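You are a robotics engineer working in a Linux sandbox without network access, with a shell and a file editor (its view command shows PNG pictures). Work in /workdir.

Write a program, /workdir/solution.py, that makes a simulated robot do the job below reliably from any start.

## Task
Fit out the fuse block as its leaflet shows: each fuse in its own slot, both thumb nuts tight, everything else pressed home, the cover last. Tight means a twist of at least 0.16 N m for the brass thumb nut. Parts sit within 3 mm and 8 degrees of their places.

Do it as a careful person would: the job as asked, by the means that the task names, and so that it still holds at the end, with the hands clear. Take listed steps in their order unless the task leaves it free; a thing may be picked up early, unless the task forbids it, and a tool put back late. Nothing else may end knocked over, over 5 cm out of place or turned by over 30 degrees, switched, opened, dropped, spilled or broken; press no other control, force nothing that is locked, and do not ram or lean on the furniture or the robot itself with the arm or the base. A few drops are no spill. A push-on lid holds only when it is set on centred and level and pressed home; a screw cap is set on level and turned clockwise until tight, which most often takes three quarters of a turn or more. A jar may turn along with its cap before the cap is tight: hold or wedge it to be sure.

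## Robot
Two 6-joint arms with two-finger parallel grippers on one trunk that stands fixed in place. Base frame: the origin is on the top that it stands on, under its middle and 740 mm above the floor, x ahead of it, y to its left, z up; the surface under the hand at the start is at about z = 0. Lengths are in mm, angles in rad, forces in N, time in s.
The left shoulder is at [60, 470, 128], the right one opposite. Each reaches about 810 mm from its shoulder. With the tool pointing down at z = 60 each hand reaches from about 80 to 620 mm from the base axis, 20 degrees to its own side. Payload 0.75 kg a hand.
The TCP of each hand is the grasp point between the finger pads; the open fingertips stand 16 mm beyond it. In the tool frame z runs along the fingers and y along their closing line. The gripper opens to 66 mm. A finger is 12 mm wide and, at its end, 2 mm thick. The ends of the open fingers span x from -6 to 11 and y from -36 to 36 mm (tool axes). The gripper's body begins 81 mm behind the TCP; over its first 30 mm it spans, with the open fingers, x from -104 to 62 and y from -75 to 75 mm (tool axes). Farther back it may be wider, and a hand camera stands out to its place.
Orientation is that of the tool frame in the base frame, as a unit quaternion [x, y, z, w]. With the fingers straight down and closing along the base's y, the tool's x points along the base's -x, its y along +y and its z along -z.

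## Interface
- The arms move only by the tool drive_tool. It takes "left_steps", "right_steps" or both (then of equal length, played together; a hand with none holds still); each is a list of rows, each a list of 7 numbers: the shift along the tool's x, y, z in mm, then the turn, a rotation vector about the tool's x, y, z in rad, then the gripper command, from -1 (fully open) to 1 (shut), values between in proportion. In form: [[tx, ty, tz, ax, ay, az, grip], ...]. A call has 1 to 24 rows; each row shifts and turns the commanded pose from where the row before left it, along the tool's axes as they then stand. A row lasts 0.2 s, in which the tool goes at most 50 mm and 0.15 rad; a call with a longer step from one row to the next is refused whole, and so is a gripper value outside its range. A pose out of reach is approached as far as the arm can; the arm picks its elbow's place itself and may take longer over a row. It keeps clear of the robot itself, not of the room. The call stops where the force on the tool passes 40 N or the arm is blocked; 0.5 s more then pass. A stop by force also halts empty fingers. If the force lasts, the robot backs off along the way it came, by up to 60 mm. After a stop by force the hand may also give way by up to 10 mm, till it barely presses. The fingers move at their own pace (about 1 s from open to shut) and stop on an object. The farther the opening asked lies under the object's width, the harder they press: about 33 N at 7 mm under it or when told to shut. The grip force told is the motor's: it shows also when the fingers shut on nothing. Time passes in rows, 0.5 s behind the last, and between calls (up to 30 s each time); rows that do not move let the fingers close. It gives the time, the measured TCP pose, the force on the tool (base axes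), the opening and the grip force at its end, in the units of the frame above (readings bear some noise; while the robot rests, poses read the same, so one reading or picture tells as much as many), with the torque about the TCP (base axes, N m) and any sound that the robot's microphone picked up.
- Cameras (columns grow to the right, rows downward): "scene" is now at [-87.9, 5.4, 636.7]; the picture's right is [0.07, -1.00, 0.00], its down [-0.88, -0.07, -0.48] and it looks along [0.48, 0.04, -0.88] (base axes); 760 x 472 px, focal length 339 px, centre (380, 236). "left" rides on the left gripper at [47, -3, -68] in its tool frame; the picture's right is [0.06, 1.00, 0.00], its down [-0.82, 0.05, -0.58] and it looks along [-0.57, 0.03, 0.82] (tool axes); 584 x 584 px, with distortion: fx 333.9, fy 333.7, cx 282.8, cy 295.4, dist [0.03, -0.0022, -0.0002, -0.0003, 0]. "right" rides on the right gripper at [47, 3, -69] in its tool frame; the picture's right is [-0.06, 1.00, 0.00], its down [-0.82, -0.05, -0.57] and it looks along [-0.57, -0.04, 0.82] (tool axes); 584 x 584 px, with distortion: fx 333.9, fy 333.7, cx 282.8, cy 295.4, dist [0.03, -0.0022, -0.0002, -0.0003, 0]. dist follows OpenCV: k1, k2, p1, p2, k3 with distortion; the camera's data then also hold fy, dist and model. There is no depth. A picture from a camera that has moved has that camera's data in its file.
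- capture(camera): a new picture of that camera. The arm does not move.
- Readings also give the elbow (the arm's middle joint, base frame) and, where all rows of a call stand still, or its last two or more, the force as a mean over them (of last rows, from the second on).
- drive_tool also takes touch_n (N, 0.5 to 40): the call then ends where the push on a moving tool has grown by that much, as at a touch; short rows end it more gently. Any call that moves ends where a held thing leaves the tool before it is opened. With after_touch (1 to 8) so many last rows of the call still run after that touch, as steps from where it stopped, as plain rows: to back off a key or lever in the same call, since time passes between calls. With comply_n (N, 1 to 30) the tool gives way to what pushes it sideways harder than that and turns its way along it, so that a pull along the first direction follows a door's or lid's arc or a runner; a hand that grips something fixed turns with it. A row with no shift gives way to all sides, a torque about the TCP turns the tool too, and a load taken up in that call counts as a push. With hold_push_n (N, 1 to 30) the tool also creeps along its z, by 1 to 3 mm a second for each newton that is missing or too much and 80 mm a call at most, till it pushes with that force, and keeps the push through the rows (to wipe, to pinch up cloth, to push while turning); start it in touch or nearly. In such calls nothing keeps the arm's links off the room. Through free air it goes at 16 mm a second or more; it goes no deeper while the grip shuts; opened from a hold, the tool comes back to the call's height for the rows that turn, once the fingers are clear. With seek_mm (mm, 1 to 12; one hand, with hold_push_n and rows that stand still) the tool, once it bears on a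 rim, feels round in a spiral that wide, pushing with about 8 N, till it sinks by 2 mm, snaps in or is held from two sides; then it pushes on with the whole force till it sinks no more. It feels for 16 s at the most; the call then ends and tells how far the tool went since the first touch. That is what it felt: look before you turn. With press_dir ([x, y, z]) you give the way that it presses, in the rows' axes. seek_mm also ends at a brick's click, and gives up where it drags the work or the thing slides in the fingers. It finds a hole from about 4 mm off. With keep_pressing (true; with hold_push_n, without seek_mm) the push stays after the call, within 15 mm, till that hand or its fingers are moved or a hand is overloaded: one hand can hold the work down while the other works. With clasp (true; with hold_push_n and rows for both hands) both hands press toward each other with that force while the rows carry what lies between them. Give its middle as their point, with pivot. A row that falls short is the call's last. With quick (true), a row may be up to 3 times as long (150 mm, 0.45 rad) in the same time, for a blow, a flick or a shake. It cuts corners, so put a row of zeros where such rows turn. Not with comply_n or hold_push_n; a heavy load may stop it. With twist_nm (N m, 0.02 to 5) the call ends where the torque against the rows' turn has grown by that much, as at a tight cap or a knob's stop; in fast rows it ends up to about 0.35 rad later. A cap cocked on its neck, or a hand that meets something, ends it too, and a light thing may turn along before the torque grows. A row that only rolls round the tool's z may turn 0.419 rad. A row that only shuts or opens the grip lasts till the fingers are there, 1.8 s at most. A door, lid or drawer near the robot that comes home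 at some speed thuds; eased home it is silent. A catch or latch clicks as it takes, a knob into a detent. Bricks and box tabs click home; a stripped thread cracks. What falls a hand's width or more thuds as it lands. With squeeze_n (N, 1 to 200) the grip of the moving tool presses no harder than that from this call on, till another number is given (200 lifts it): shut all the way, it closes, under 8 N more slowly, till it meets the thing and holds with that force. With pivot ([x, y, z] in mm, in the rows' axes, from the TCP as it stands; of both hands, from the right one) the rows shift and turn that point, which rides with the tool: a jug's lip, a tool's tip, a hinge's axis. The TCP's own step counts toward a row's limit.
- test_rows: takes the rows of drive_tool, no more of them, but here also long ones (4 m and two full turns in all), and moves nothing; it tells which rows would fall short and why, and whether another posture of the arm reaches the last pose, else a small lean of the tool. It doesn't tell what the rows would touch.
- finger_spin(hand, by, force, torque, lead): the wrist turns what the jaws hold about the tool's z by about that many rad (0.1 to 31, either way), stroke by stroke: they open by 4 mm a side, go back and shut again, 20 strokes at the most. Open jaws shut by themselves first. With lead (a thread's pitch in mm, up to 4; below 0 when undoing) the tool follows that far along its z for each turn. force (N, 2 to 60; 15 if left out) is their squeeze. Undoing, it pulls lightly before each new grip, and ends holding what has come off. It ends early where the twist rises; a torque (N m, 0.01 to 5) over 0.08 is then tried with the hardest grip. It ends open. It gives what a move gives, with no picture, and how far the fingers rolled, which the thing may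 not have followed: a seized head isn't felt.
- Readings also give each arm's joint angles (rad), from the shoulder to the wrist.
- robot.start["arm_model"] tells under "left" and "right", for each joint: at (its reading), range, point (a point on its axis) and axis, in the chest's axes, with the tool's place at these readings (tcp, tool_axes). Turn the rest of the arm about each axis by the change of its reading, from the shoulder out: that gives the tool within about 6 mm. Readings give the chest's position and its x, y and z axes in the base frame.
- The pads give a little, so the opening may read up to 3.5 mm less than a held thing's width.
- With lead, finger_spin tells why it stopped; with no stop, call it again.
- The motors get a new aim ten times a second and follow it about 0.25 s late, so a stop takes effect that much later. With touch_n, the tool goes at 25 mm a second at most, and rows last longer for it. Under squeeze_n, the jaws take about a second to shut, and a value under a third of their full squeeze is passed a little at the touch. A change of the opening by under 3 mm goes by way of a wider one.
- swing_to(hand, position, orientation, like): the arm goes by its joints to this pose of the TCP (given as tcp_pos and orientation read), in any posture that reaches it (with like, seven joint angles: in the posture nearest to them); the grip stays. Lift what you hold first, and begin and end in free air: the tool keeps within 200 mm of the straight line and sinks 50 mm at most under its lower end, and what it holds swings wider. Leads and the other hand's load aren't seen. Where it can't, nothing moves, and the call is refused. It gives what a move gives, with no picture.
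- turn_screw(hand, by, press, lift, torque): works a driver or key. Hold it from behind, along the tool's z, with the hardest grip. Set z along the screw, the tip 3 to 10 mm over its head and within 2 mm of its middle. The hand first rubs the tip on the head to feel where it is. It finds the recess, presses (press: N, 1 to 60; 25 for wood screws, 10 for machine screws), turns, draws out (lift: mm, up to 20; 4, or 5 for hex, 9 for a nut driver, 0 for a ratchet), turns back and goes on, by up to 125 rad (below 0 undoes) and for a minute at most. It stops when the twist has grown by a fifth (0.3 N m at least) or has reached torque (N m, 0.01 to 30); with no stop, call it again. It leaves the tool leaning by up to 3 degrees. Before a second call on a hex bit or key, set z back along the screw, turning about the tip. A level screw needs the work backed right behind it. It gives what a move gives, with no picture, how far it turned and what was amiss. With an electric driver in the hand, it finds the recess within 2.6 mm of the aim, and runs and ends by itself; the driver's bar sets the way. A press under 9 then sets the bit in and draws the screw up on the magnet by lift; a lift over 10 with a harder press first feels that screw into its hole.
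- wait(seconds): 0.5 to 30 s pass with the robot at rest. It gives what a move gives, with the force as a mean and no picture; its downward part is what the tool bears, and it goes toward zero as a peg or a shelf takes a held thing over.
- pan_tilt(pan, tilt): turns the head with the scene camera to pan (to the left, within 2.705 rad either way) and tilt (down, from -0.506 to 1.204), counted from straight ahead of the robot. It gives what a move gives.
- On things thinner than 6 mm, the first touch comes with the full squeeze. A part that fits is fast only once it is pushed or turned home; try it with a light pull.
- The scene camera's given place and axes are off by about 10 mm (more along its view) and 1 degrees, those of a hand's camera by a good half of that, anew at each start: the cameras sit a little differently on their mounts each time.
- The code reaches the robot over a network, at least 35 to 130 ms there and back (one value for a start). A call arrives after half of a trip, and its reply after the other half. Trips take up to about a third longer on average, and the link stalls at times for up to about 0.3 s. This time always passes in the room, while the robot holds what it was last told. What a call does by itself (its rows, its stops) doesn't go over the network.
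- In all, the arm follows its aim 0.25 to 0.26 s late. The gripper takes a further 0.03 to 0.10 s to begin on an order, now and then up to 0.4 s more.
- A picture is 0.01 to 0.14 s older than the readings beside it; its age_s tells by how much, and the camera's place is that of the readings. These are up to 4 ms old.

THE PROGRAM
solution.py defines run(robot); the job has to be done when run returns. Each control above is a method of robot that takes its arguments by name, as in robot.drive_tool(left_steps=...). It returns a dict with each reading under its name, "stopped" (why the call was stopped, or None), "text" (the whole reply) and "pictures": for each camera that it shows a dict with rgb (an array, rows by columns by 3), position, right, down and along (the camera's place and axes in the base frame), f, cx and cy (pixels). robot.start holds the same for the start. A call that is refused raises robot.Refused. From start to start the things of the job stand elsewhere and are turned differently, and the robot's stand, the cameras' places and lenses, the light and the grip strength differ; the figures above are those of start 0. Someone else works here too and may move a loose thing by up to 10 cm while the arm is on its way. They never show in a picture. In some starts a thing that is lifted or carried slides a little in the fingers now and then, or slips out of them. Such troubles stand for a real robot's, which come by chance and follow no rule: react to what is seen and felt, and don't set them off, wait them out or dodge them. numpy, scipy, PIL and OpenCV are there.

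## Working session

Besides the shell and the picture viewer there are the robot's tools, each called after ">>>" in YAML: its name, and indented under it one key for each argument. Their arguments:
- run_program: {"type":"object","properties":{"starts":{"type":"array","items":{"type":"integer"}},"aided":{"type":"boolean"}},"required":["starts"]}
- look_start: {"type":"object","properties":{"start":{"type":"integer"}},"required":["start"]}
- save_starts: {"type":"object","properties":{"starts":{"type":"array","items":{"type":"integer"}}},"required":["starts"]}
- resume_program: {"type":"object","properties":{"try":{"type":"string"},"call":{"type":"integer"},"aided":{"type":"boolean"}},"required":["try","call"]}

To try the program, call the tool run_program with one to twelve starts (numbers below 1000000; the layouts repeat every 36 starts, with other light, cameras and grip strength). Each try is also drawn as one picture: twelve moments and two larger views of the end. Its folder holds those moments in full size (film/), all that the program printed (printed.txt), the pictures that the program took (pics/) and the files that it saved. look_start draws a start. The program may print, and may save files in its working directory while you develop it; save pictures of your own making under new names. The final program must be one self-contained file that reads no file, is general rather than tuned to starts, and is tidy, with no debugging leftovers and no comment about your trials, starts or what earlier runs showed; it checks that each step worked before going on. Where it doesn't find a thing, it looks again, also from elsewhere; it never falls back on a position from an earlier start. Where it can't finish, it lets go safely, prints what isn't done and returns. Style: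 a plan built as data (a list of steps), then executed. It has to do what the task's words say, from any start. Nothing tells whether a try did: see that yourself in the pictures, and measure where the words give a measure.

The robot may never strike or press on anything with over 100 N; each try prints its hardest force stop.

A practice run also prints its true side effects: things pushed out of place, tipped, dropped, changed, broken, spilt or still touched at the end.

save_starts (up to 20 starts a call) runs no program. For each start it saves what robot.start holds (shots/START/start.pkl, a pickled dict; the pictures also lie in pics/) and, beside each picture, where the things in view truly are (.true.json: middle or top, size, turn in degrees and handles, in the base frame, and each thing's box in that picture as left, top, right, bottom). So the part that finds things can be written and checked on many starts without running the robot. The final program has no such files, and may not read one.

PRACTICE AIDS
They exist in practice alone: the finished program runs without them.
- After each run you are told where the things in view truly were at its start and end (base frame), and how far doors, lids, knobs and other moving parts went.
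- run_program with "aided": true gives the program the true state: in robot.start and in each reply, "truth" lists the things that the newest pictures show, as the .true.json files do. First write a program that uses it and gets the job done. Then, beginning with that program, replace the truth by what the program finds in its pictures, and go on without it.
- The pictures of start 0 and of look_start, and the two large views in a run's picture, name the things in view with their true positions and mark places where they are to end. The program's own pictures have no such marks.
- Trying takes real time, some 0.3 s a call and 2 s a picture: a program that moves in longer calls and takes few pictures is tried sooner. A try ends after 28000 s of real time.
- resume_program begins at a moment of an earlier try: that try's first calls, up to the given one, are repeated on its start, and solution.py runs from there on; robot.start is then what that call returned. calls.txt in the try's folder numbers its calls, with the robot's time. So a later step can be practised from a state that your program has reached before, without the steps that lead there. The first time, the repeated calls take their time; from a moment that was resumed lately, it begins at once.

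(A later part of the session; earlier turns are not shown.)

```bash
cd /workdir; cat src/p1_base.py src/p2_arm.py
```

```text
"""Fit out the fuse block: strip, thumb nuts, boots, fuses, relays, flasher, cover.

Lengths are in mm and angles in rad. A pose is a 4 x 4 matrix, in the base frame unless its name says otherwise.
"""
from contextlib import suppress
from dataclasses import dataclass, replace
from functools import cached_property
from itertools import product

import cv2
import numpy as np
from scipy.spatial.transform import Rotation

cv2.setNumThreads(1)
PI = np.pi
DEG = PI / 180


class Setback(Exception):
    """A step did not work out; the message says what was seen or felt."""


class Lost(Setback):
    """A part is not found, wherever the hands look."""


# ---------------------------------------------------------------- poses

def shift(x=0.0, y=0.0, z=0.0):
    pose = np.eye(4)
    pose[:3, 3] = x, y, z
    return pose


def turn(x=0.0, y=0.0, z=0.0):
    pose = np.eye(4)
    pose[:3, :3] = cv2.Rodrigues(np.array([x, y, z], float))[0]
    return pose


def inv(pose):
    out = np.eye(4)
    out[:3, :3] = pose[:3, :3].T
    out[:3, 3] = -pose[:3, 3] @ pose[:3, :3]
    return out


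def apply(pose, points):
    return np.asarray(points, float) @ pose[:3, :3].T + pose[:3, 3]


def rotvec(pose):
    return Rotation.from_matrix(pose[:3, :3]).as_rotvec()


def nudge(pose, step):
    """The pose shifted by step[:3] and turned about its own origin by step[3:], both along the outer axes."""
    out = turn(*step[3:]) @ pose
    out[:3, 3] = pose[:3, 3] + step[:3]
    return out


def gap(start, end):
    """The step for which nudge(start, step) is end."""
    return np.r_[end[:3, 3] - start[:3, 3], rotvec(end[:3, :3] @ start[:3, :3].T)]


def heading(pose):
    return np.arctan2(pose[1, 0], pose[0, 0])


def wrap(angle, period=2 * PI):
    return (angle + period / 2) % period - period / 2


def norm(vectors):
    return np.sqrt(np.einsum("...i,...i", vectors, vectors))


def jacobian(function, x, step=1e-2):
    value = function(x)
    return value, np.array([function(x + step * unit) - value for unit in np.eye(len(x))]).T / step


DOWN = turn(y=PI)
LEVER = np.array([1, 1, 1, 200, 200, 200.0])   # weighs shifts against turns
# ---------------------------------------------------------------- arm

MOVING_JOINTS = [0, 1, 3, 4, 5, 6]
UPPER_ARM = np.array([59.55, 0, 300.0])
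FOREARM = 300.0
HAND_LENGTH = 199.7
FULL_OPENING = 66.0
STIFFNESS = np.array([43, 265, 227, 10, 37, 10.4]) * 1000   # of the joints, N mm a rad


class Chain:
    """Kinematics of one arm: waist, shoulder, elbow and a spherical wrist."""

    def __init__(self, model, chest):
        self.shoulder = np.array(model["point"][1]) + chest
        self.sense = np.sign(model["axis"][0][2])
        self.limits = np.array(model["range"])[MOVING_JOINTS]

    def frames(self, q):
        """The frames of waist, shoulder, elbow, forearm roll, wrist, hand roll and TCP."""
        steps = (shift(*self.shoulder) @ turn(z=self.sense * q[0]), turn(y=q[1]), shift(*UPPER_ARM) @ turn(y=q[2]),
                 shift(z=FOREARM) @ turn(z=self.sense * q[3]), turn(y=q[4]), turn(z=self.sense * q[5]),
                 shift(z=HAND_LENGTH))
        frames = [steps[0]]
        for step in steps[1:]:
            frames.append(frames[-1] @ step)
        return frames

    def pose(self, q):
        return self.frames(q)[-1]

    def jacobian(self, q):
        frames = self.frames(q)
        axes = np.array([f[:3, 2] * self.sense if j in (0, 3, 5) else f[:3, 1] for j, f in enumerate(frames[:6])])
        levers = frames[6][:3, 3] - np.array([f[:3, 3] for f in frames[:6]])
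        return np.vstack([np.cross(axes, levers).T, axes.T])

    def solve(self, pose):
        """Joint angles for the pose, with the elbow up and the wrist bent down; None if out of reach."""
        wrist = apply(pose, [0, 0, -HAND_LENGTH]) - self.shoulder
        upper, span = norm(UPPER_ARM), norm(wrist)
        if not 150 < span < upper + FOREARM - 10:
            return None
        azimuth = np.arctan2(wrist[1], wrist[0])
        slope = np.arctan2(norm(wrist[:2]), wrist[2])
        shoulder = (slope - np.arccos((upper ** 2 + span ** 2 - FOREARM ** 2) / (2 * upper * span))
                    - np.arctan2(UPPER_ARM[0], UPPER_ARM[2]))
        forearm = slope + np.arccos((FOREARM ** 2 + span ** 2 - upper ** 2) / (2 * FOREARM * span))
        rest = (turn(z=azimuth) @ turn(y=forearm)).T @ pose
        return np.array([self.sense * azimuth, shoulder, forearm - shoulder, self.sense * np.arctan2(rest[1, 2], rest[0, 2]),
                         np.arccos(np.clip(rest[2, 2], -1, 1)), self.sense * np.arctan2(rest[2, 1], -rest[2, 0])])


class Arm:
    """One arm with its hand camera. q holds the motors' readings; the true joints lie at q + offsets."""

    def __init__(self, robot, side):
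        self.robot, self.side = robot, side
        start = robot.start
        self.chain = Chain(start["arm_model"][side], np.array([0, 0, round(start["chest position"][2])]))
        self.offsets = np.zeros(6)
        self.lag = np.zeros(6)   # aim minus reading, for each joint
        self.bias = np.zeros(6)   # what the lag has been beyond the expected
        self.grip = -1.0
        self.sounds = ""   # all that was heard since this was last emptied
        self.read(start)
        self.given_mount = inv(self.chain.pose(self.q)) @ given_pose(start["pictures"][side])
        self.mount = self.given_mount
        self.table_colour = None   # as this hand's camera sees it

    def read(self, reply):
        read_pose = shift(*reply[self.side + "_tcp_pos"])
        read_pose[:3, :3] = Rotation.from_quat(reply[self.side + "_orientation"]).as_matrix()
        q = np.array(reply[self.side + "_joint angles"])[MOVING_JOINTS]
        weights = np.array([15, 15, 15, 1500, 1500, 1500])   # the pose's reading refines the joints' coarser ones
        matrix = np.vstack([self.chain.jacobian(q) * weights[:, None], 1000 * np.eye(6)])
        wanted = np.r_[gap(self.chain.pose(q), read_pose) * weights, np.zeros(6)]
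        self.q = q + np.linalg.lstsq(matrix, wanted, rcond=None)[0]
        self.opening = reply[self.side + "_opening"]
        self.sounds += str(reply.get("heard", ""))
        self.reply = reply  #DBG

    def pose(self, q=None):
        return self.chain.pose((self.q if q is None else q) + self.offsets)

    def solve(self, pose):
        """The readings at which the hand has the pose; None if it is out of reach or beyond a joint's range."""
        q = self.chain.solve(pose)
        return None if q is None or self.leeway(q - self.offsets) < 0.03 else q - self.offsets

    def leeway(self, q):
        """How far the posture is from the joints' limits, from a folded elbow and from a straight wrist."""
        return min(np.min(q - self.chain.limits[:, 0]), np.min(self.chain.limits[:, 1] - q), 2.65 - q[2], q[4] - 0.1)

    def nearest(self, pose):
        """The readings for the pose, which is drawn toward the middle of the arm's range till it is in reach."""
        outward = (pose[:3, 3] - self.chain.shoulder) * [1, 1, 0]
        for pull in np.linspace(0, 350 - norm(outward), 20):
            q = self.solve(shift(*outward / norm(outward) * pull) @ pose)
            if q is not None:
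                return q
        return None

    def look(self):
        return View(self.robot.capture(camera=self.side)["pictures"][self.side], self, self.q)

    def rows(self, aims):
        """Rows that lead the commanded pose through the given joint aims."""
        rows, last = [], self.q + self.lag
        for aim in aims:
            if len(rows) and np.abs(aim - last).max() < 1e-6:
                continue
            for count in range(1, 60):
                poses = [self.chain.pose(last + (aim - last) * i / count) for i in range(count + 1)]
                steps = [inv(a) @ b for a, b in zip(poses, poses[1:])]
                if all(norm(s[:3, 3]) < 45 and norm(rotvec(s)) < 0.145 for s in steps):
                    break
            rows += [[*map(float, s[:3, 3]), *map(float, rotvec(s)), self.grip] for s in steps]
            last = aim
        return rows

    def drive(self, aims, rest=0, **options):
        """Goes through the aims, then rests for some rows. Gives the reason for a stop, or None."""
        rows = self.rows(aims) + [[0.0] * 6 + [self.grip]] * rest
        return self.play(rows, aims[-1] if len(aims) else self.q + self.lag, **options)

    def play(self, rows, aim, **options):
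        for first in range(0, len(rows), 24):
            reply = self.robot.drive_tool(**{self.side + "_steps": rows[first:first + 24]}, **options)
            self.read(reply)
            if reply["stopped"]:
                self.lag = np.zeros(6)
                return reply["stopped"]
        self.lag = aim - self.q
        return None

    def set_opening(self, opening, **options):
        self.grip = float(np.clip(1 - 2 * opening / FULL_OPENING, -1, 1))
        return self.drive([], rest=1, **options)

    def expected_lag(self, q, direction):
        """How far each joint trails its aim: by its sag, and by its friction in the direction of travel."""
        reach = norm((self.chain.frames(q)[4][:3, 3] - self.chain.shoulder)[:2])
        sag = np.array([0, -0.047 * reach, -10.5, 0, 0, 0])
        friction = np.array([4.5, 0.028 * reach, 9.0, 2.5, 2.0, 4.0])
        return (sag + friction * direction) / 1000 + self.bias

    def swing(self, q):
        """Goes to the joint angles by the joints, which also makes the commanded pose known."""
        self.bias = np.zeros(6)
        aim = q + self.expected_lag(q, 0)
        pose = self.chain.pose(aim)
        try:
            self.read(self.robot.swing_to(hand=self.side, position=pose[:3, 3].tolist(),
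                                          orientation=Rotation.from_matrix(pose[:3, :3]).as_quat().tolist(),
                                          like=np.insert(aim, 2, 0).tolist()))
            self.lag = aim - self.q
        except self.robot.Refused:
            self.lag = self.expected_lag(self.q, 0)

    def move(self, pose, speed=25.0, learn=True):
        """One steady move to the pose, leading each joint by its lag."""
        goal = self.nearest(pose)
        if goal is None or np.abs(goal - self.q).max() > 1:
            raise Setback(f"the {self.side} arm is at the end of its range")
        before, way = self.q, goal - self.q
        direction = np.sign(way) * (np.abs(way) > [0.001, 0.0015, 0.002, 0.002, 0.002, 0.004])
        lead = self.expected_lag(goal, direction)
        count = int(np.clip(norm(gap(self.pose(), pose) * LEVER) / (0.2 * speed) + 1.5, 1, 20))
        self.check(self.drive([before + lead + way * i / count for i in range(count + 1)]))
        if learn:
            self.bias += 0.5 * np.abs(direction) * np.clip(goal - self.q, -0.01, 0.01)

    def rise(self, height):
        self.move(shift(z=height) @ self.pose(), 70, learn=False)

    def miss(self, pose):
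        """How far the TCP lies from the pose, the height counting less."""
        return norm((self.pose() - pose)[:3, 3] * [1, 1, 0.3])

    def settle(self, pose, tolerance=1.1):
        """Moves to the pose, and again while the TCP lies beyond the tolerance."""
        for _ in range(3):
            self.move(pose)
            if self.miss(pose) < tolerance:
                break

    def press(self, force):
        """Bears down where the tool stands, beyond the joints' friction."""
        load = self.chain.jacobian(self.q)[2] * -force / STIFFNESS
        self.drive([self.q + load + self.expected_lag(self.q, np.array([0, 1, 0, 0, 0, 0]) * (force > 0))], rest=1)

    def seek(self, force, width):
        """Feels round for a hole below, and pushes into it."""
        if not self.drive([], 2, hold_push_n=force, seek_mm=width, press_dir=(-self.pose()[2, :3]).tolist()):
            self.swing(self.q)

    def roll(self, angle, step, **options):
        """Rolls the tool about its z in rows of that step. Gives the reason for a stop, or None."""
        count = int(abs(angle) / step) + 1
        aim = self.q + self.lag + np.eye(6)[5] * angle * self.chain.sense
        return self.play([[0.0] * 5 + [float(angle / count), self.grip]] * count, aim, **options)

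    def follow(self, path, rest=1):
        """Travels through the postures."""
        self.bias = np.zeros(6)
        self.check(self.drive([q + self.expected_lag(q, 0) for q in path], rest))
        if norm(gap(self.pose(), self.pose(path[-1])) * LEVER) > 20:
            note("fell short", self.side, gap(self.pose(), self.pose(path[-1])), path[-1])  #DBG
            self.swing(path[-1])

    def check(self, stop):
        if stop:
            raise Setback(f"the {self.side} arm {stop.split(';')[0]}")
```

```bash
cd /workdir; cat src/p3_vision.py src/p4_shapes.py
```

```text
# ---------------------------------------------------------------- pictures

def given_pose(picture):
    pose = shift(*picture["position"])
    pose[:3, :3] = Rotation.from_matrix(np.array([picture["right"], picture["down"], picture["along"]]).T).as_matrix()
    return pose


def ramp(values, zero, one):
    return np.clip((values - zero) / (one - zero), 0, 1)


TABLE_COLOUR = np.array([0.78, 0.74, 0.62], np.float32)
PAINTS = {   # middle and half width of the hue (degrees), then the ranges of saturation and value
    "red": (0, 11, (0.42, 2), (0.2, 9)),
    "orange": (23, 9, (0.55, 2), (0.3, 9)),
    "copper": (21, 10, (0.4, 0.75), (0.2, 9)),
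    "wood": (32, 9, (0.42, 0.8), (0.3, 9)),
    "brass": (41, 12, (0.5, 2), (0.1, 9)),
    "yellow": (49, 9, (0.45, 2), (0.45, 9)),
    "green": (155, 25, (0.28, 2), (0.15, 9)),
    "blue": (218, 16, (0.42, 2), (0.2, 9)),
    "purple": (284, 24, (0.22, 2), (0.15, 9)),
    "white": (45, 45, (0.045, 0.15), (0.55, 9)),
    "paper": (0, 360, (-1, 0.15), (0.6, 9)),
    "grey": (0, 360, (-1, 0.145), (0.35, 9)),
    "black": (0, 360, (-1, 0.6), (-1, 0.42)),
}


class View:
    """A picture of a hand camera with its lens and the posture in which it was taken."""

    def __init__(self, picture, arm, q):
        self.rgb, self.arm, self.q, self.opening = picture["rgb"], arm, q, arm.opening
        self.focal = np.array([picture["f"], picture.get("fy", picture["f"])])
        self.centre = np.array([picture["cx"], picture["cy"]])
        self.dist = np.array(picture.get("dist", np.zeros(5)), float)
        self.paints, self.place, self.placed_with = {}, None, None

    @property
    def hand(self):
        return self.arm.pose(self.q)

    @property
    def pose(self):
        if self.placed_with is not self.arm.mount:   # each calibration brings a new mount
            self.placed_with, self.place = self.arm.mount, self.hand @ self.arm.mount
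        return self.place

    @cached_property
    def fingers(self):
        return finger_mask(self)

    @cached_property
    def tones(self):
        return np.log(blur(self.rgb, 0.6) + 25)

    @cached_property
    def hsv(self):
        """The picture's colours under a light in which the table has its usual colour."""
        def lit(image, table):
            return cv2.cvtColor(np.float32(image * TABLE_COLOUR / table), cv2.COLOR_RGB2HSV)

        image = blur(self.rgb, 0.7)
        bare = cv2.inRange(lit(image[::4, ::4], self.arm.table_colour), (30, 0.15, 0.4), (65, 0.34, 1.2)) > 0
        return lit(image, np.median(image[::4, ::4][bare], 0) if bare.mean() > 0.06 else self.arm.table_colour)

    def table_colour(self):
        pixels = self.rgb[::4, ::4][~self.fingers[::4, ::4]]
        return np.median(pixels[pixels.sum(1) >= np.percentile(pixels.sum(1), 35)], 0).astype(np.float32)

    def paint(self, name):
        """From 0 to 255, how much each pixel has that colour, or one of several."""
        if name not in self.paints and " " in name:
            self.paints[name] = np.max([self.paint(one) for one in name.split()], 0)
        if name not in self.paints:
            middle, half, (pale, strong), (dark, light) = PAINTS[name]
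            hue, saturation, value = cv2.split(self.hsv)
            soft = 0.03 if strong < 0.2 else 0.1
            self.paints[name] = np.uint8(
                255 * ramp(np.abs(wrap(hue - middle, 360)), 1.25 * half, 0.75 * half)
                * ramp(saturation, pale - soft, pale + soft) * ramp(saturation, strong + soft, strong - soft)
                * ramp(value, dark - 0.08, dark + 0.08) * ramp(value, light + 0.15, light - 0.15))
        return self.paints[name]

    def project(self, points, pose=None):
        local = apply(inv(self.pose if pose is None else pose), points)
        x, y = np.moveaxis(local[..., :2] / np.maximum(local[..., 2:], 1.0), -1, 0)
        k1, k2, p1, p2, k3 = self.dist
        r2 = np.minimum(x * x + y * y, 4.0)
        scale = 1 + r2 * (k1 + r2 * (k2 + r2 * k3))
        return np.stack([x * scale + 2 * p1 * x * y + p2 * (r2 + 2 * x * x),
                         y * scale + 2 * p2 * x * y + p1 * (r2 + 2 * y * y)], -1) * self.focal + self.centre

    def shows(self, pixels, border=8):
        """Which pixels lie in the picture and beside the hand's own fingers."""
        size = np.array(self.rgb.shape[1::-1])
        cells = np.clip(np.int32(pixels), 0, size - 1)
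        return np.all((pixels > border) & (pixels < size - border), -1) & ~self.fingers[cells[..., 1], cells[..., 0]]

    def from_above(self, image, xs, ys, height):
        """The image as seen straight from above on a level plane: rows follow xs, columns ys."""
        pixels = self.project(np.stack(np.broadcast_arrays(xs[:, None], ys[None], height), -1))
        return sample(image, pixels)


def sample(image, pixels):
    """The image's values at an array of pixels."""
    count = pixels.size // 2
    table = np.zeros((count // 512 + 1, 512, 2), np.float32)
    table.reshape(-1, 2)[:count] = pixels.reshape(-1, 2)
    values = cv2.remap(image, table, None, cv2.INTER_LINEAR, borderMode=cv2.BORDER_REPLICATE)
    return values.reshape(-1, *image.shape[2:])[:count].reshape(pixels.shape[:-1] + image.shape[2:])


def blur(image, sigma):
    return cv2.GaussianBlur(np.asarray(image, np.float32), (0, 0), sigma)


def find_edges(image, pixels, normals, reach):
    """The steepest rise of the image along each normal: its place and its steepness (0 where there is none)."""
    steps = np.arange(-reach - 1, reach + 1.01, 0.5)
    values = sample(image, pixels[:, None] + normals[:, None] * steps[None, :, None])
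    slopes, steps = values[:, 2:] - values[:, :-2], steps[1:-1]
    best = np.clip(np.argmax(slopes * (1 - 0.3 * (steps / reach) ** 2), 1), 1, len(steps) - 2)
    before, peak, after = (slopes[np.arange(len(best)), best + k] for k in (-1, 0, 1))
    inside = np.all((pixels > reach) & (pixels < np.array(image.shape[1::-1]) - reach - 1), 1)
    found = inside & (peak >= before) & (peak >= after)
    offset = steps[best] + 0.25 * (before - after) / np.minimum(before - 2 * peak + after, -1e-3)
    return pixels + normals * offset[:, None], np.where(found, np.maximum(peak, 0), 0)


def align(view, image, camera, points, tangents, normals, reaches, prior, contrast=12.0):
    """Moves a camera pose till the model's edges, bright on their normals' side, lie on those of the image.

    Gives the pose, its information matrix (for steps scaled by LEVER) and which points found their edge.
    """
    first = camera
    for reach in reaches:
        pixels = view.project(points, camera)
        along = view.project(points + 0.1 * tangents, camera) - pixels
        across = along[:, ::-1] * [1, -1] / np.maximum(norm(along), 1e-9)[:, None]
        across *= np.sign(np.sum((view.project(points + 0.1 * normals, camera) - pixels) * across, 1))[:, None]
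        edges, steepness = find_edges(image, pixels, across, reach)
        for _ in range(3):
            misses, slopes = jacobian(
                lambda step: np.sum((view.project(points, nudge(camera, step / LEVER)) - edges) * across, 1), np.zeros(6))
            weights = np.clip(steepness / contrast - 0.3, 0, 1) / (1 + (misses / (0.2 * reach)) ** 2)
            information = slopes.T @ (slopes * weights[:, None])
            pull = prior * gap(first, camera) * LEVER
            step = np.linalg.solve(information + prior * np.eye(6), -slopes.T @ (weights * misses) - pull)
            camera = nudge(camera, step / LEVER)
    return camera, information, (weights > 0) & (np.abs(misses) < 1)


# ---------------------------------------------------------------- the block's printed top and the fingers

BLOCK_TOP = 40.0
LABEL_X, FUSE_X, FUSE_YS = -40.6, -24.0, 76.0 - 23.0 * np.arange(6)
SOCKET_X, RELAY_YS, FLASHER_Y = 21.8, (69.05, 25.0), -21.05


def block_print():
    """The printed rectangles in the block's frame: x, y, length, width and whether they are light (1) or dark (-1)."""
    shapes = []
    for y in FUSE_YS:
        shapes += [(FUSE_X, y, 23.9, 10.75, 1), (LABEL_X, y, 6.0, 16.3, 1)]
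        shapes += [(FUSE_X + side * 4.63, y, 6.6, 2.1, -1) for side in (-1, 1)]
    for y in (*RELAY_YS, FLASHER_Y):
        shapes.append((SOCKET_X, y, 32.2, 32.2, 1))
    for side in (-1, 1):
        shapes.append((SOCKET_X, FLASHER_Y + side * 6.0, 7.2, 2.1, -1))
        for y in RELAY_YS:
            shapes += [(SOCKET_X, y + side * 8.42, 7.2, 2.1, -1), (SOCKET_X + side * 8.42, y, 2.1, 7.2, -1)]
    return shapes


def print_edges():
    points, normals = [], []
    for (x, y, length, width, light), side, axis in product(block_print(), (-1, 1), (0, 1)):
        outward, along = np.eye(3)[axis] * side, np.eye(3)[1 - axis]
        depth, span = (length, width) if axis == 0 else (width, length)
        count = int(span / 2.5)
        for i in range(count):
            points.append([x, y, 0] + outward * depth / 2 + along * ((i + 0.5) / count - 0.5) * (span - 1.5))
            normals.append(-light * outward)
    return np.array(points), np.cross(normals, [0, 0, 1]), np.array(normals)


PRINT_EDGES = print_edges()


def search_block(view):
    """A first guess at the block's pose, from matching its print over the table."""
    def detail(image):
        return blur(image, 1) - blur(image, 5)

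    xs, ys = np.arange(60.0, 460), np.arange(-260.0, 260)
    brightness = np.log(view.rgb.max(-1).astype(np.float32) + 20)
    best = (0, None)
    for height in BLOCK_TOP + np.array([-16, -8, 0, 8, 16]):
        top = np.clip(detail(view.from_above(brightness, xs, ys, height)), -0.15, 0.15)
        for yaw in np.arange(-12, 13, 3) * DEG:
            pattern = np.zeros((130, 210), np.float32)
            for x, y, length, width, light in block_print():
                corners = apply(turn(z=yaw), [[x + a * length / 2, y + b * width / 2, 0]
                                              for a, b in ((1, 1), (1, -1), (-1, -1), (-1, 1))])
                cv2.fillConvexPoly(pattern, np.int32((corners[:, 1::-1] + [105, 65]) * 16), float(light > 0), shift=4)
            _, score, _, (column, row) = cv2.minMaxLoc(cv2.matchTemplate(top, detail(pattern), cv2.TM_CCORR))
            if score > best[0]:
                best = score, shift(xs[row + 65], ys[column + 105], height) @ turn(z=yaw)
    return best[1]


def finger_outline(opening):
    """Points, tangents and outward normals of the fingers' outline near their tips, in the tool frame."""
    lines = (([-2.48, 0.06, 15.1], [-10.2, 1.08, -18.9], 18), ([-0.5, 0, 17.1], [6.8, 0, 17.1], 8),
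             ([8.81, 2.16, 14.1], [17.56, 9.42, -18.9], 18))
    points, tangents = [], []
    for side, (start, end, count) in product((-1, 1), lines):
        line = (np.linspace(start, end, count) + [0, opening / 2, 0]) * [1, side, 1]
        points.append(line)
        tangents.append(np.tile((line[-1] - line[0]) / norm(line[-1] - line[0]), (count, 1)))
    points = np.vstack(points)
    return points, np.vstack(tangents), np.c_[points[:, 0] - 4, 0 * points[:, 1], 5 + 0 * points[:, 2]]


def finger_mask(view):
    """True where the picture shows the hand's own fingers."""
    mask = np.zeros(view.rgb.shape[:2], np.uint8)
    corners = np.array([[-3, -0.5, 18], [9.3, -0.5, 18], [-3, 3, 18], [9.3, 3, 18],
                        [-18, 0, -45], [26, 0, -45], [-18, 24, -45], [26, 24, -45]])
    for side in (-1, 1):
        pixels = view.project((corners + [0, view.opening / 2, 0]) * [1, side, 1], view.arm.mount)
        cv2.fillConvexPoly(mask, cv2.convexHull(np.int32(pixels)), 1)
    return mask > 0


def sight_block(view, block, share):
    """The camera's pose in the block's frame and its information, or None if too little of the print shows."""
    camera = inv(block) @ view.pose
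    free = view.shows(view.project(PRINT_EDGES[0], camera))
    if free.sum() < 100:
        return None
    camera, information, found = align(view, blur(view.rgb.max(-1), 0.7), camera,
                                       *(part[free] for part in PRINT_EDGES), (8, 5, 3, 2, 2), 1e-3)
    return (camera, information) if found.sum() > max(100, share * free.sum()) else None


def sight_fingers(views):
    """The camera's pose in the tool frame and its information, from pictures taken with open fingers."""
    image = blur(np.percentile([view.rgb.mean(-1) for view in views], 85, axis=0), 0.8)
    outline = finger_outline(np.mean([view.opening for view in views]))
    camera, information, found = align(views[0], image, views[0].arm.given_mount, *outline, (45, 25, 12, 6, 3, 3), 0.02)
    return (camera, information) if found.mean() > 0.7 else None


class Calibration:
    """Fits the block's pose, the joints' offsets and the cameras' mounts to all sightings so far."""

    SPREAD = np.r_[[0.03] * 6, [4.0] * 3, [0.008] * 3]   # of an arm's offsets and of its camera's mount

    def __init__(self, arms):
        self.arms, self.block = arms, None
        self.sightings, self.fingers = [], {}
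        self.values = np.zeros(3 + 12 * len(arms))

    @staticmethod
    def whiten(information, floor):
        """The root of the information once a floor of uncertainty (mm) is added to the picture's own."""
        covariance = 2 * np.linalg.inv(information + 1e-3 * np.eye(6)) + floor ** 2 * np.eye(6)
        return np.linalg.cholesky(np.linalg.inv(covariance)).T

    def add_block(self, view, search=False):
        guess = search_block(view) if search else self.block
        sighting = sight_block(view, guess, 0.7 if search else 0.45)
        if sighting is None:
            return False
        if self.block is None:
            self.values[:3] = guess[0, 3], guess[1, 3], heading(guess) * 200
        self.sightings.append((view.arm, view.q, sighting[0], self.whiten(sighting[1], 0.35)))
        self.update()
        return True

    def add_fingers(self, views):
        sighting = sight_fingers(views)
        if sighting is not None:
            self.fingers[views[0].arm] = sighting[0], self.whiten(sighting[1], 0.1)
        return sighting is not None

    def misfit(self, values):
        self.block = shift(values[0], values[1], BLOCK_TOP) @ turn(z=values[2] / 200)
        for arm, own in zip(self.arms, values[3:].reshape(-1, 12) * self.SPREAD):
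            arm.offsets, arm.mount = own[:6], nudge(arm.given_mount, own[6:])
        to_block = inv(self.block)
        parts = [values[3:]]
        parts += [root @ (gap(seen, arm.mount) * LEVER) for arm, (seen, root) in self.fingers.items()]
        parts += [root @ (gap(seen, to_block @ arm.pose(q) @ arm.mount) * LEVER) for arm, q, seen, root in self.sightings]
        return np.concatenate(parts)

    def update(self):
        for _ in range(2):
            misses, slopes = jacobian(self.misfit, self.values, 1e-3)
            self.values -= np.linalg.lstsq(slopes, misses, rcond=None)[0]
        self.misfit(self.values)
# ---------------------------------------------------------------- shapes and their fit to pictures

class Solid:
    """A convex solid between two level outlines, with sample points along its edges."""

    def __init__(self, outline, low, high, taper=1.0, paint=None, at=np.eye(4)):
        count = len(outline)
        foot = apply(at, np.c_[outline, np.full(count, low)])
        top = apply(at, np.c_[np.array(outline) * taper, np.full(count, high)])
        self.corners, self.paint = np.vstack([foot, top]), paint
        sides = np.cross(np.roll(foot, -1, 0) - foot, top - foot)
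        sides /= norm(sides)[:, None]
        up = at[:3, 2]
        self.normals = np.vstack([sides, up, -up])
        self.levels = np.max(self.corners @ self.normals.T, 0)
        samples = []
        for i in range(count):
            after = (i + 1) % count
            for start, end, face, soft in ((foot[i], foot[after], -up, 0), (top[i], top[after], up, 0),
                                           (foot[i], top[i], sides[i - 1], count > 4)):
                length = norm(end - start)
                pieces = int(np.clip(length / 2.2 + 0.5, 0, 4 if soft else 12))
                for share in (np.arange(pieces) + 0.5) / max(pieces, 1):
                    samples.append([*(start + share * (end - start)), *(end - start) / length, *sides[i], *face, soft,
                                    min(length / pieces, 4)])
        self.points, self.tangents, self.face_a, self.face_b, rest = np.split(np.float32(samples), [3, 6, 9, 12], 1)
        self.sharp, self.lengths = rest[:, 0] == 0, rest[:, 1]

    def hides(self, points, eye):
        """Which points lie behind or inside the solid, as seen from the eye."""
        height = points @ self.normals.T - self.levels + 0.05
        rate = (eye - points) @ self.normals.T
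        cross = -height / np.where(np.abs(rate) < 1e-9, 1e-9, rate)
        return np.max(np.where(rate < 0, cross, 0), -1) < np.min(np.where(rate >= 0, cross, 1), -1)


def box(length, width, low, high, **options):
    return Solid(np.array([[1, 1], [-1, 1], [-1, -1], [1, -1]]) * [length / 2, width / 2], low, high, **options)


def drum(radius, low, high, **options):
    angles = np.linspace(0, 2 * PI, max(12, int(2 * radius)), endpoint=False)
    return Solid(radius * np.c_[np.cos(angles), np.sin(angles)], low, high, **options)


def apply_each(poses, points):
    return np.einsum("nij,nj->ni", poses[:, :3, :3], points) + poses[:, :3, 3]


def visible_edges(view, solids, poses, screens):
    """For each solid, the edge points that the view shows of each pose.

    Gives the solid and for each point: its pose's number, its pixel, the pixel's step for a mm outward, whether it
    lies on the outline, and the length of edge for which it stands.
    """
    eye = view.pose[:3, 3]
    eyes = np.einsum("nji,nj->ni", poses[:, :3, :3], eye - poses[:, :3, 3])
    for solid in solids:
        front_a, front_b = (eyes @ face.T > np.sum(solid.points * face, 1) for face in (solid.face_a, solid.face_b))
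        which, point = np.nonzero((front_a ^ front_b) | (front_a & solid.sharp))
        if solid is not solids[0]:
            free = ~solids[0].hides(solid.points[point], eyes[which])
            which, point = which[free], point[free]
        points, rays = solid.points[point], eyes[which] - solid.points[point]
        across = np.cross(solid.tangents[point], rays) / norm(rays)[:, None]
        foreshortening = norm(across) + 1e-6
        across *= (np.sign(np.sum(across * (solid.face_a + solid.face_b)[point], 1)) / foreshortening)[:, None]
        placed = apply_each(poses[which], points)
        pixels = view.project(placed)
        shown = view.shows(pixels)
        for screen in screens:
            shown &= ~screen.hides(placed, eye)
        yield (solid, which, pixels, view.project(apply_each(poses[which], points + across)) - pixels,
               (front_a ^ front_b)[which, point], solid.lengths[point] * foreshortening * shown)


def likeness(views, solids, poses, reach, screens):
    """For each pose, the length of edge that the views bear out within the reach, and the length that they show."""
    borne, shown = np.zeros(len(poses)), np.zeros(len(poses))
    for view in views:
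        for solid, which, pixels, outward, rim, length in visible_edges(view, solids, poses, screens):
            step = outward * np.maximum(reach, 0.8 / (norm(outward) + 1e-6))[:, None]
            contrast = norm(sample(view.tones, pixels - step) - sample(view.tones, pixels + step))
            alike = contrast / (contrast + 0.12 + 0.1 * reach)
            if solid.paint:
                inside, outside = (sample(view.paint(solid.paint), pixels + side * step) / 255 for side in (-1, 1))
                alike = np.where(rim, 0.5 * alike + 0.8 * (inside - outside), (0.3 + 0.7 * alike) * np.minimum(inside, outside))
            length = np.where(rim, length, 0.5 * length) * (1 if solid.paint else 0.6)
            borne += np.bincount(which, alike * length, len(poses))
            shown += np.bincount(which, length, len(poses))
    return borne, shown


def fit(solids, views, starts, spread, axes=np.eye(4), screens=(), ground=None, effort=500):
    """Moves a shape from its starting poses, by about the spread along and about the axes, to where it fits the views.

    The better starts are kept and searched round ever more finely. Gives the best pose and its match, which is
    about 0.6 for clear edges and under 0.3 for none.
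    """
    random = np.random.default_rng(0)
    poses, spread = np.array(starts).reshape(-1, 4, 4), np.array(spread, float)
    middle, corners = solids[0].corners.mean(0), np.vstack([solid.corners for solid in solids])
    blur_mm = max(spread[:3].max(), 0.5 * norm(corners - middle).max() * spread[3:].max())
    for stage, fineness in enumerate(np.geomspace(1, 0.1 / max(blur_mm, 0.5), 10)):
        brood = max(4, effort // len(poses))
        steps = random.normal(size=(len(poses), brood, 6)) * spread * fineness * (np.arange(brood) > 0)[:, None]
        steps = (steps.reshape(-1, 2, 3) @ axes[:3, :3].T).reshape(-1, 6)
        tried = np.repeat(poses, brood, 0)
        centres = tried[:, :3, :3] @ middle + tried[:, :3, 3] + steps[:, :3]
        tried[:, :3, :3] = Rotation.from_rotvec(steps[:, 3:]).as_matrix() @ tried[:, :3, :3]
        tried[:, :3, 3] = centres - tried[:, :3, :3] @ middle
        borne, shown = likeness(views, solids, tried, np.clip(0.8 * blur_mm * fineness, 0.3, 0.7 * blur_mm + 0.3), screens)
        scores = borne - 0.27 * shown
        if ground:
            points = np.vstack([solids[0].points[::3], corners, np.zeros(3)])
            placed = np.swapaxes(tried[:, :3, :3] @ points.T, 1, 2) + tried[:, None, :3, 3]
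            scores -= 3 * np.maximum(np.abs(np.min(placed[..., 2] - ground(placed), 1)) - 2, 0)
        best = np.arange(len(poses)) * brood + scores.reshape(-1, brood).argmax(1)
        best = best[np.argsort(-scores[best])][:max(1, int(len(poses) * (0.45 if len(poses) > 20 else 0.65)))]
        poses, effort = tried[best], max(120, int(effort * 0.8))
    return poses[0], borne[best[0]] / (shown[best[0]] + 10)
```

```bash
cd /workdir; cat src/p5_room.py src/p6_parts.py src/p7_search.py
```

```text
# ---------------------------------------------------------------- keeping clear; a thing is an array of its corners

STUD_XS, STUD_Y, STUD_TOP = (28.1, -28.1), -73.0, 28.5
REST_SIZE, LEAFLET_WIDTH = (124, 224, 14), 420


def cuboid(length, width, height, at):
    return apply(at, list(product((-length / 2, length / 2), (-width / 2, width / 2), (0, height))))


def column(radius, height, at):
    return apply(at, [[radius * np.cos(a), radius * np.sin(a), height] for a in np.arange(12) * PI / 6])


def robot_things():
    things = [column(50, 50, shift()), column(33, 400, shift()), column(31, 400, shift(-15))]
    for y in (-470, 470):
        things += [column(103, 20, shift(60, y)), column(80, 150, shift(60, y)), cuboid(200, 140, 60, shift(-70, y))]
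    return things


def block_things(block):
    foot = block @ shift(z=-BLOCK_TOP)
    things = [cuboid(*size, foot) for size in ((142, 258, 8), (118, 198, 14), (28, 240, 17), (108, 190, BLOCK_TOP))]
    return things + [column(3, STUD_TOP, block @ shift(x, STUD_Y)) for x in STUD_XS]


def leaflet_things(foot):
    """The leaflet, which leans back from its foot, as a flight of steps."""
    return [cuboid(200 - 0.7 * height, LEAFLET_WIDTH + 10, height + 22, foot @ shift(100 + 0.35 * height))
            for height in range(0, 265, 22)]


class Relief:
    """The height of the things over each point of the table, each thing widened by a margin."""

    CORNER = np.array([-200, -850])

    def __init__(self, things, margin=0):
        self.heights = np.zeros((1050, 1700), np.int16)
        for corners in sorted(things, key=lambda corners: corners[:, 2].max()):
            outline = cv2.convexHull(np.int32((corners[:, :2] - self.CORNER)[:, ::-1] * 16))
            top = round(corners[:, 2].max())
            cv2.fillConvexPoly(self.heights, outline, top, shift=4)
            if margin:
                cv2.polylines(self.heights, [outline], True, top, 2 * margin, shift=4)

    def __call__(self, points):
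        cells = np.clip(np.int32(points[..., :2] - self.CORNER + 0.5), 0, np.array(self.heights.shape) - 1)
        return self.heights[cells[..., 0], cells[..., 1]]

    def hides(self, points, eye):
        """Which points cannot be seen from the eye."""
        rays = (eye - points) / np.maximum(eye[2] - points[..., 2:], 1)
        return np.any([self(points + rise * rays) > points[..., 2] + rise for rise in (8, 16, 26, 45, 80, 120)], 0)


def lattice(low, high, pitch):
    """Points on the surface of a box."""
    axes = [np.linspace(a, b, int(np.ceil((b - a) / pitch)) + 1) for a, b in zip(low, high)]
    points = np.array(list(product(*axes)))
    return points[np.any((points == low) | (points == high), 1)]


def finger_points():
    """Points on the finger that lies toward the tool's +y, when the jaws are shut."""
    return np.array([[x, y, TIP[2] - depth] for depth in np.r_[0:20:4, 20:101:8]
                     for x in np.linspace(max(-2 - 0.24 * depth, -22), min(8.3 + 0.28 * depth, 26), 3)
                     for y in (0, min(2 + 0.28 * depth + 0.002 * depth ** 2, 28))])


TIP = np.array([3.2, 0, 17])   # the middle of the fingers' ends, in the tool frame
FINGER = finger_points()
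PALM = np.vstack([lattice([-25, -75, -115], [25, 75, -81], 17), lattice([34, -15, -95], [62, 15, -58], 15),
                  lattice([-104, -26, -160], [-25, 26, -111], 18), lattice([-40, -45, -215], [40, 45, -115], 25)])


def hand_points(opening):
    finger = FINGER + [0, opening / 2, 0]
    return np.vstack([finger, finger * [1, -1, 1], PALM])


class Room:
    """The things that a hand has to keep clear of."""

    MARGINS = (1, 4, 10, 22)

    def __init__(self, things):
        self.ground = Relief(things)
        self.widened = [Relief(things, margin) for margin in self.MARGINS]

    def margin(self, pose, points):
        """The widest margin that points in the tool frame keep; those near the fingertips may stand on things."""
        placed = apply(pose, points)
        heed = np.clip((TIP[2] - points[:, 2]) / 100, 0, 1)
        kept = 0
        for margin, relief in zip(self.MARGINS, self.widened):
            if np.any(placed[:, 2] + 0.3 < relief(placed) + heed * (margin + 3)):
                break
            kept = margin
        return kept

    def route(self, arm, goal, points):
        """The postures that lead the points to the goal with the least close passing."""
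        def risk(path):
            total = 0.0
            for start, end in zip([arm.q, *path], path):
                span = np.abs(end - start) @ [500, 500, 400, 150, 200, 100]
                shares = np.linspace(0, 1, int(span / 15) + 2)[1:]
                for share in shares:
                    placed = apply(arm.pose(start + share * (end - start)), points)
                    near, wide = (np.min(placed[:, 2] - relief(placed)) for relief in self.widened[1::2])
                    total += span / len(shares) * (1 + 30 * (wide < 25) + 1000 * (near < 4))
            return total

        def raised(q, height):
            lifted = arm.nearest(shift(z=max(0, height - arm.pose(q)[2, 3])) @ arm.pose(q))
            return q if lifted is None or abs(lifted[5] - q[5]) > 1.5 else lifted

        paths = [[goal]] + [[raised(arm.q, height), raised(goal, height), goal] for height in (110, 160, 210, 270)]
        start, end = paths[3][:2]
        aside = arm.solve(pointing([270, 0.6 * arm.chain.shoulder[1], 250]))
        paths.append([start, np.r_[aside[:5], start[5]], np.r_[aside[:5], end[5]], end, goal])
        return min(paths, key=risk)


def pointing(point, yaw=0.0, lean=0.0, toward=None):
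    """A tool pose with the camera looking along the yaw, and the wrist leant toward a bearing (or along the yaw)."""
    toward = yaw if toward is None else toward
    return shift(*point) @ turn(z=toward) @ turn(y=lean) @ turn(z=yaw - toward) @ DOWN
# ---------------------------------------------------------------- the parts; each has its origin at its foot, z up as fitted

UPRIGHT, ON_SIDE, ON_END, ON_HEAD = np.eye(4), turn(x=PI / 2), turn(y=PI / 2), turn(x=PI)
ROUND = 12   # the number of turns about z that stand for all turns


@dataclass(eq=False)
class Kind:
    name: str
    shape: list           # its solids, the body first
    paint: str            # the colour by which it is searched for
    patch: tuple          # length, width and height of that colour as it lies
    sure: float           # the match from which a fit to pictures is taken for it
    turns: int            # how many turns about z leave it the same
    lies: tuple           # the ways in which it can rest, the usual one first
    widths: tuple         # of the body, for fingers that close along x and along y (0: not so)
    pinch: tuple          # how high the fingers take it, and how far their ends reach beyond that
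    entry: float          # how high over its seat it meets the studs or the slots
    bite: float           # how far beyond that it is first sent
    push: float           # the force that snaps it home, in N (0: it only rests there)
    lean: float = 30      # how far the hand may lean to fit it, in degrees

    @cached_property
    def corners(self):
        return np.vstack([solid.corners for solid in self.shape] + [np.zeros(3)])

    @cached_property
    def middle(self):
        return self.shape[0].corners.mean(0)

    @cached_property
    def radius(self):
        return norm(self.corners[:, :2]).max()

    def laid(self, point, attitude):
        """The pose in that attitude that rests on the height of the point, with the body over it."""
        middle = apply(attitude, self.middle)
        return shift(*point - np.r_[middle[:2], apply(attitude, self.corners)[:, 2].min()]) @ attitude

    def things(self, pose):
        return [apply(pose, solid.corners) for solid in self.shape]


def blades(length, height, places, paint):
    return [box(length, 0.8, 0, height, paint=paint, at=place) for place in places]


def fuse(colour):
    shape = [box(19, 6, 8, 20, paint=colour)] + blades(5.2, 8, [shift(-4.63), shift(4.63)], None)
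    return Kind(f"{colour} fuse", shape, colour, (13, 13, 5), 0.4, 2, (ON_SIDE, ON_HEAD, UPRIGHT, ON_END), (19, 6),
                (15.5, 3.5), 7, 1.5, 20, lean=45)


STRIP = Kind("main fuse strip", [box(24, 18, 0, 14, paint="purple"), box(76, 16, 0, 1.6, paint="copper"),
                                 *(drum(4, 1.6, 1.7, at=shift(x)) for x in STUD_XS)],
             "purple", (20, 20, 12), 0.4, 2, (UPRIGHT, ON_HEAD, ON_SIDE), (0, 18), (8, 4.5), 26, 5, 0)
NUT = Kind("thumb nut", [drum(11.8, 4, 13, paint="brass"), drum(3.2, 13, 13.1)],
           "brass", (22, 22, 12), 0.44, ROUND, (UPRIGHT, ON_HEAD, ON_SIDE), (23, 0), (8.5, 4.5), 19, 5, 0)
BOOT = Kind("stud boot", [drum(7.5, 0, 15, taper=0.83, paint="red")],
            "red", (13, 13, 12), 0.59, ROUND, (UPRIGHT, ON_SIDE, ON_HEAD), (15, 0), (8.5, 4.5), 10.5, 5, 15)
RELAY = Kind("relay", [box(28, 28, 11, 36.3, paint="black grey"),
                       *blades(6.3, 11, [turn(z=i * PI / 2) @ shift(y=8.42) for i in range(4)], None)],
             "black grey", (28, 28, 34), 0.35, 4, (UPRIGHT, ON_SIDE, ON_HEAD), (28, 0), (26, 7), 10.5, 1.5, 30)
FLASHER = Kind("flasher", [drum(14.7, 11, 44.5)],
               "grey", (27, 27, 45), 0.33, ROUND, (UPRIGHT, ON_SIDE, ON_HEAD), (29, 0), (29, 8), 10.5, 1.5, 30, lean=0)
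COVER = Kind("cover", [box(54.5, 12.8, 70.5, 95, paint="black"), box(197, 117, 0, 70.5)],
             "black", (54, 13, 92), 0.45, 2, (UPRIGHT,), (54.5, 13), (83, 9), 26, 5, 22)
FUSES = [fuse(colour) for colour in ("red", "yellow", "orange", "green", "blue", "white")]
FLASHER_BLADES = blades(6.3, 11, [shift(y=-6), shift(y=6)], "brass")
# ---------------------------------------------------------------- finding things in pictures

def patch_filter(length, width, yaw, pitch):
    """Weights that give a patch's mean less that of a band round it. A patch as long as wide is round."""
    half = int((np.hypot(length, width) / 2 + 12) / pitch) + 1
    x, y = np.mgrid[-half:half + 1, -half:half + 1] * pitch
    along, across = np.cos(yaw) * x + np.sin(yaw) * y, np.cos(yaw) * y - np.sin(yaw) * x
    outside = (np.hypot(x, y) - length / 2 if length == width
               else np.maximum(np.abs(along) - length / 2, np.abs(across) - width / 2))
    patch, band = outside <= 0, (outside > 4) & (outside <= 12)
    return np.float32(patch / patch.sum() - band / band.sum())


class Chart:
    """Several views laid over a stretch of the ground."""

    PITCH = 2

    def __init__(self, views, ground, low, high):
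        grid = np.mgrid[low[0]:high[0]:self.PITCH, low[1]:high[1]:self.PITCH]
        self.points = np.dstack([*grid, ground(np.dstack(grid))]).astype(np.float32)
        self.views, lifted = views, self.points + [0, 0, 12]
        self.open = [(norm(lifted - view.pose[:3, 3]) < 2.4 * view.pose[2, 3]) & ~ground.hides(lifted, view.pose[:3, 3])
                     for view in views]

    def peaks(self, paint, patch, allowed, yaws=(0,), count=6):
        """The places, best first, where the views agree on a patch of the paint: (score, pose on the ground)."""
        painted, seen = np.zeros(self.points.shape[:2]), 0.3
        for view, in_sight in zip(self.views, self.open):
            pixels = view.project(self.points + [0, 0, patch[2]])
            in_sight = in_sight & view.shows(pixels)
            painted, seen = painted + sample(view.paint(paint), pixels) * in_sight, seen + in_sight
        scores = np.array([cv2.filter2D(np.float32(painted / seen / 255), -1, patch_filter(*patch[:2], yaw, self.PITCH))
                           for yaw in yaws])
        best, found = scores.max(0) * allowed, []
        while len(found) < count and best.max() > 0.05:
            cell = np.unravel_index(np.argmax(best), best.shape)
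            found.append((best[cell], shift(*self.points[cell]) @ turn(z=yaws[np.argmax(scores[:, cell[0], cell[1]])])))
            best[norm(self.points[..., :2] - self.points[cell][:2]) < 0.6 * max(patch[:2]) + 10] = 0
        return found


def recognise(kind, views, point, ground, screens, any_way=False):
    """The pose near the point in which a part of the kind, lying as usual or in any way, fits best, and its match."""
    random = np.random.default_rng(0)
    lies, count, tilt = (kind.lies[:1] + kind.lies, 600, 0.35) if any_way else (kind.lies[:1], 40, 0)
    starts = []
    for i in range(count):
        spot = point + random.normal(size=3) * 2.5
        attitude = turn(*random.normal(size=2) * tilt * (i % 3 > 0)) @ turn(z=2 * PI * i / count) @ lies[i % len(lies)]
        starts.append(kind.laid(np.r_[spot[:2], ground(spot)], attitude))
    spread = [2, 2, 2, 0.2, 0.2, 0.2] if any_way else [2.5, 2.5, 1, 0, 0, 0.1]
    return fit(kind.shape, views, starts, spread, screens=screens, ground=ground, effort=4000 if any_way else 500)


def identify(kind, views, point, ground, screens):
    """The pose of a part of the kind near the point, or None if there is none."""
    pose, match = recognise(kind, views, point, ground, screens)
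    note("level", kind.name, pose[:3, 3], match)  #DBG
    if match < min(kind.sure + 0.2, 0.62) and len(kind.lies) > 1:
        other, other_match = recognise(kind, views, point, ground, screens, any_way=True)
        note("free", other[:3, 3], other[2, :3], other_match)  #DBG
        if other_match - 0.1 > match or match < kind.sure:
            pose, match = other, other_match - 0.1
    if match < kind.sure:
        return None
    if kind.turns == ROUND:
        pose = pose @ turn(z=np.arctan2(-pose[2, 0], pose[2, 1]))   # its x level, for the fingers to close along
    corners = apply(pose, kind.corners)
    return shift(z=np.clip(np.max(ground(corners) - corners[:, 2]), -3, 3) * (np.ptp(ground(corners)) == 0)) @ pose
```

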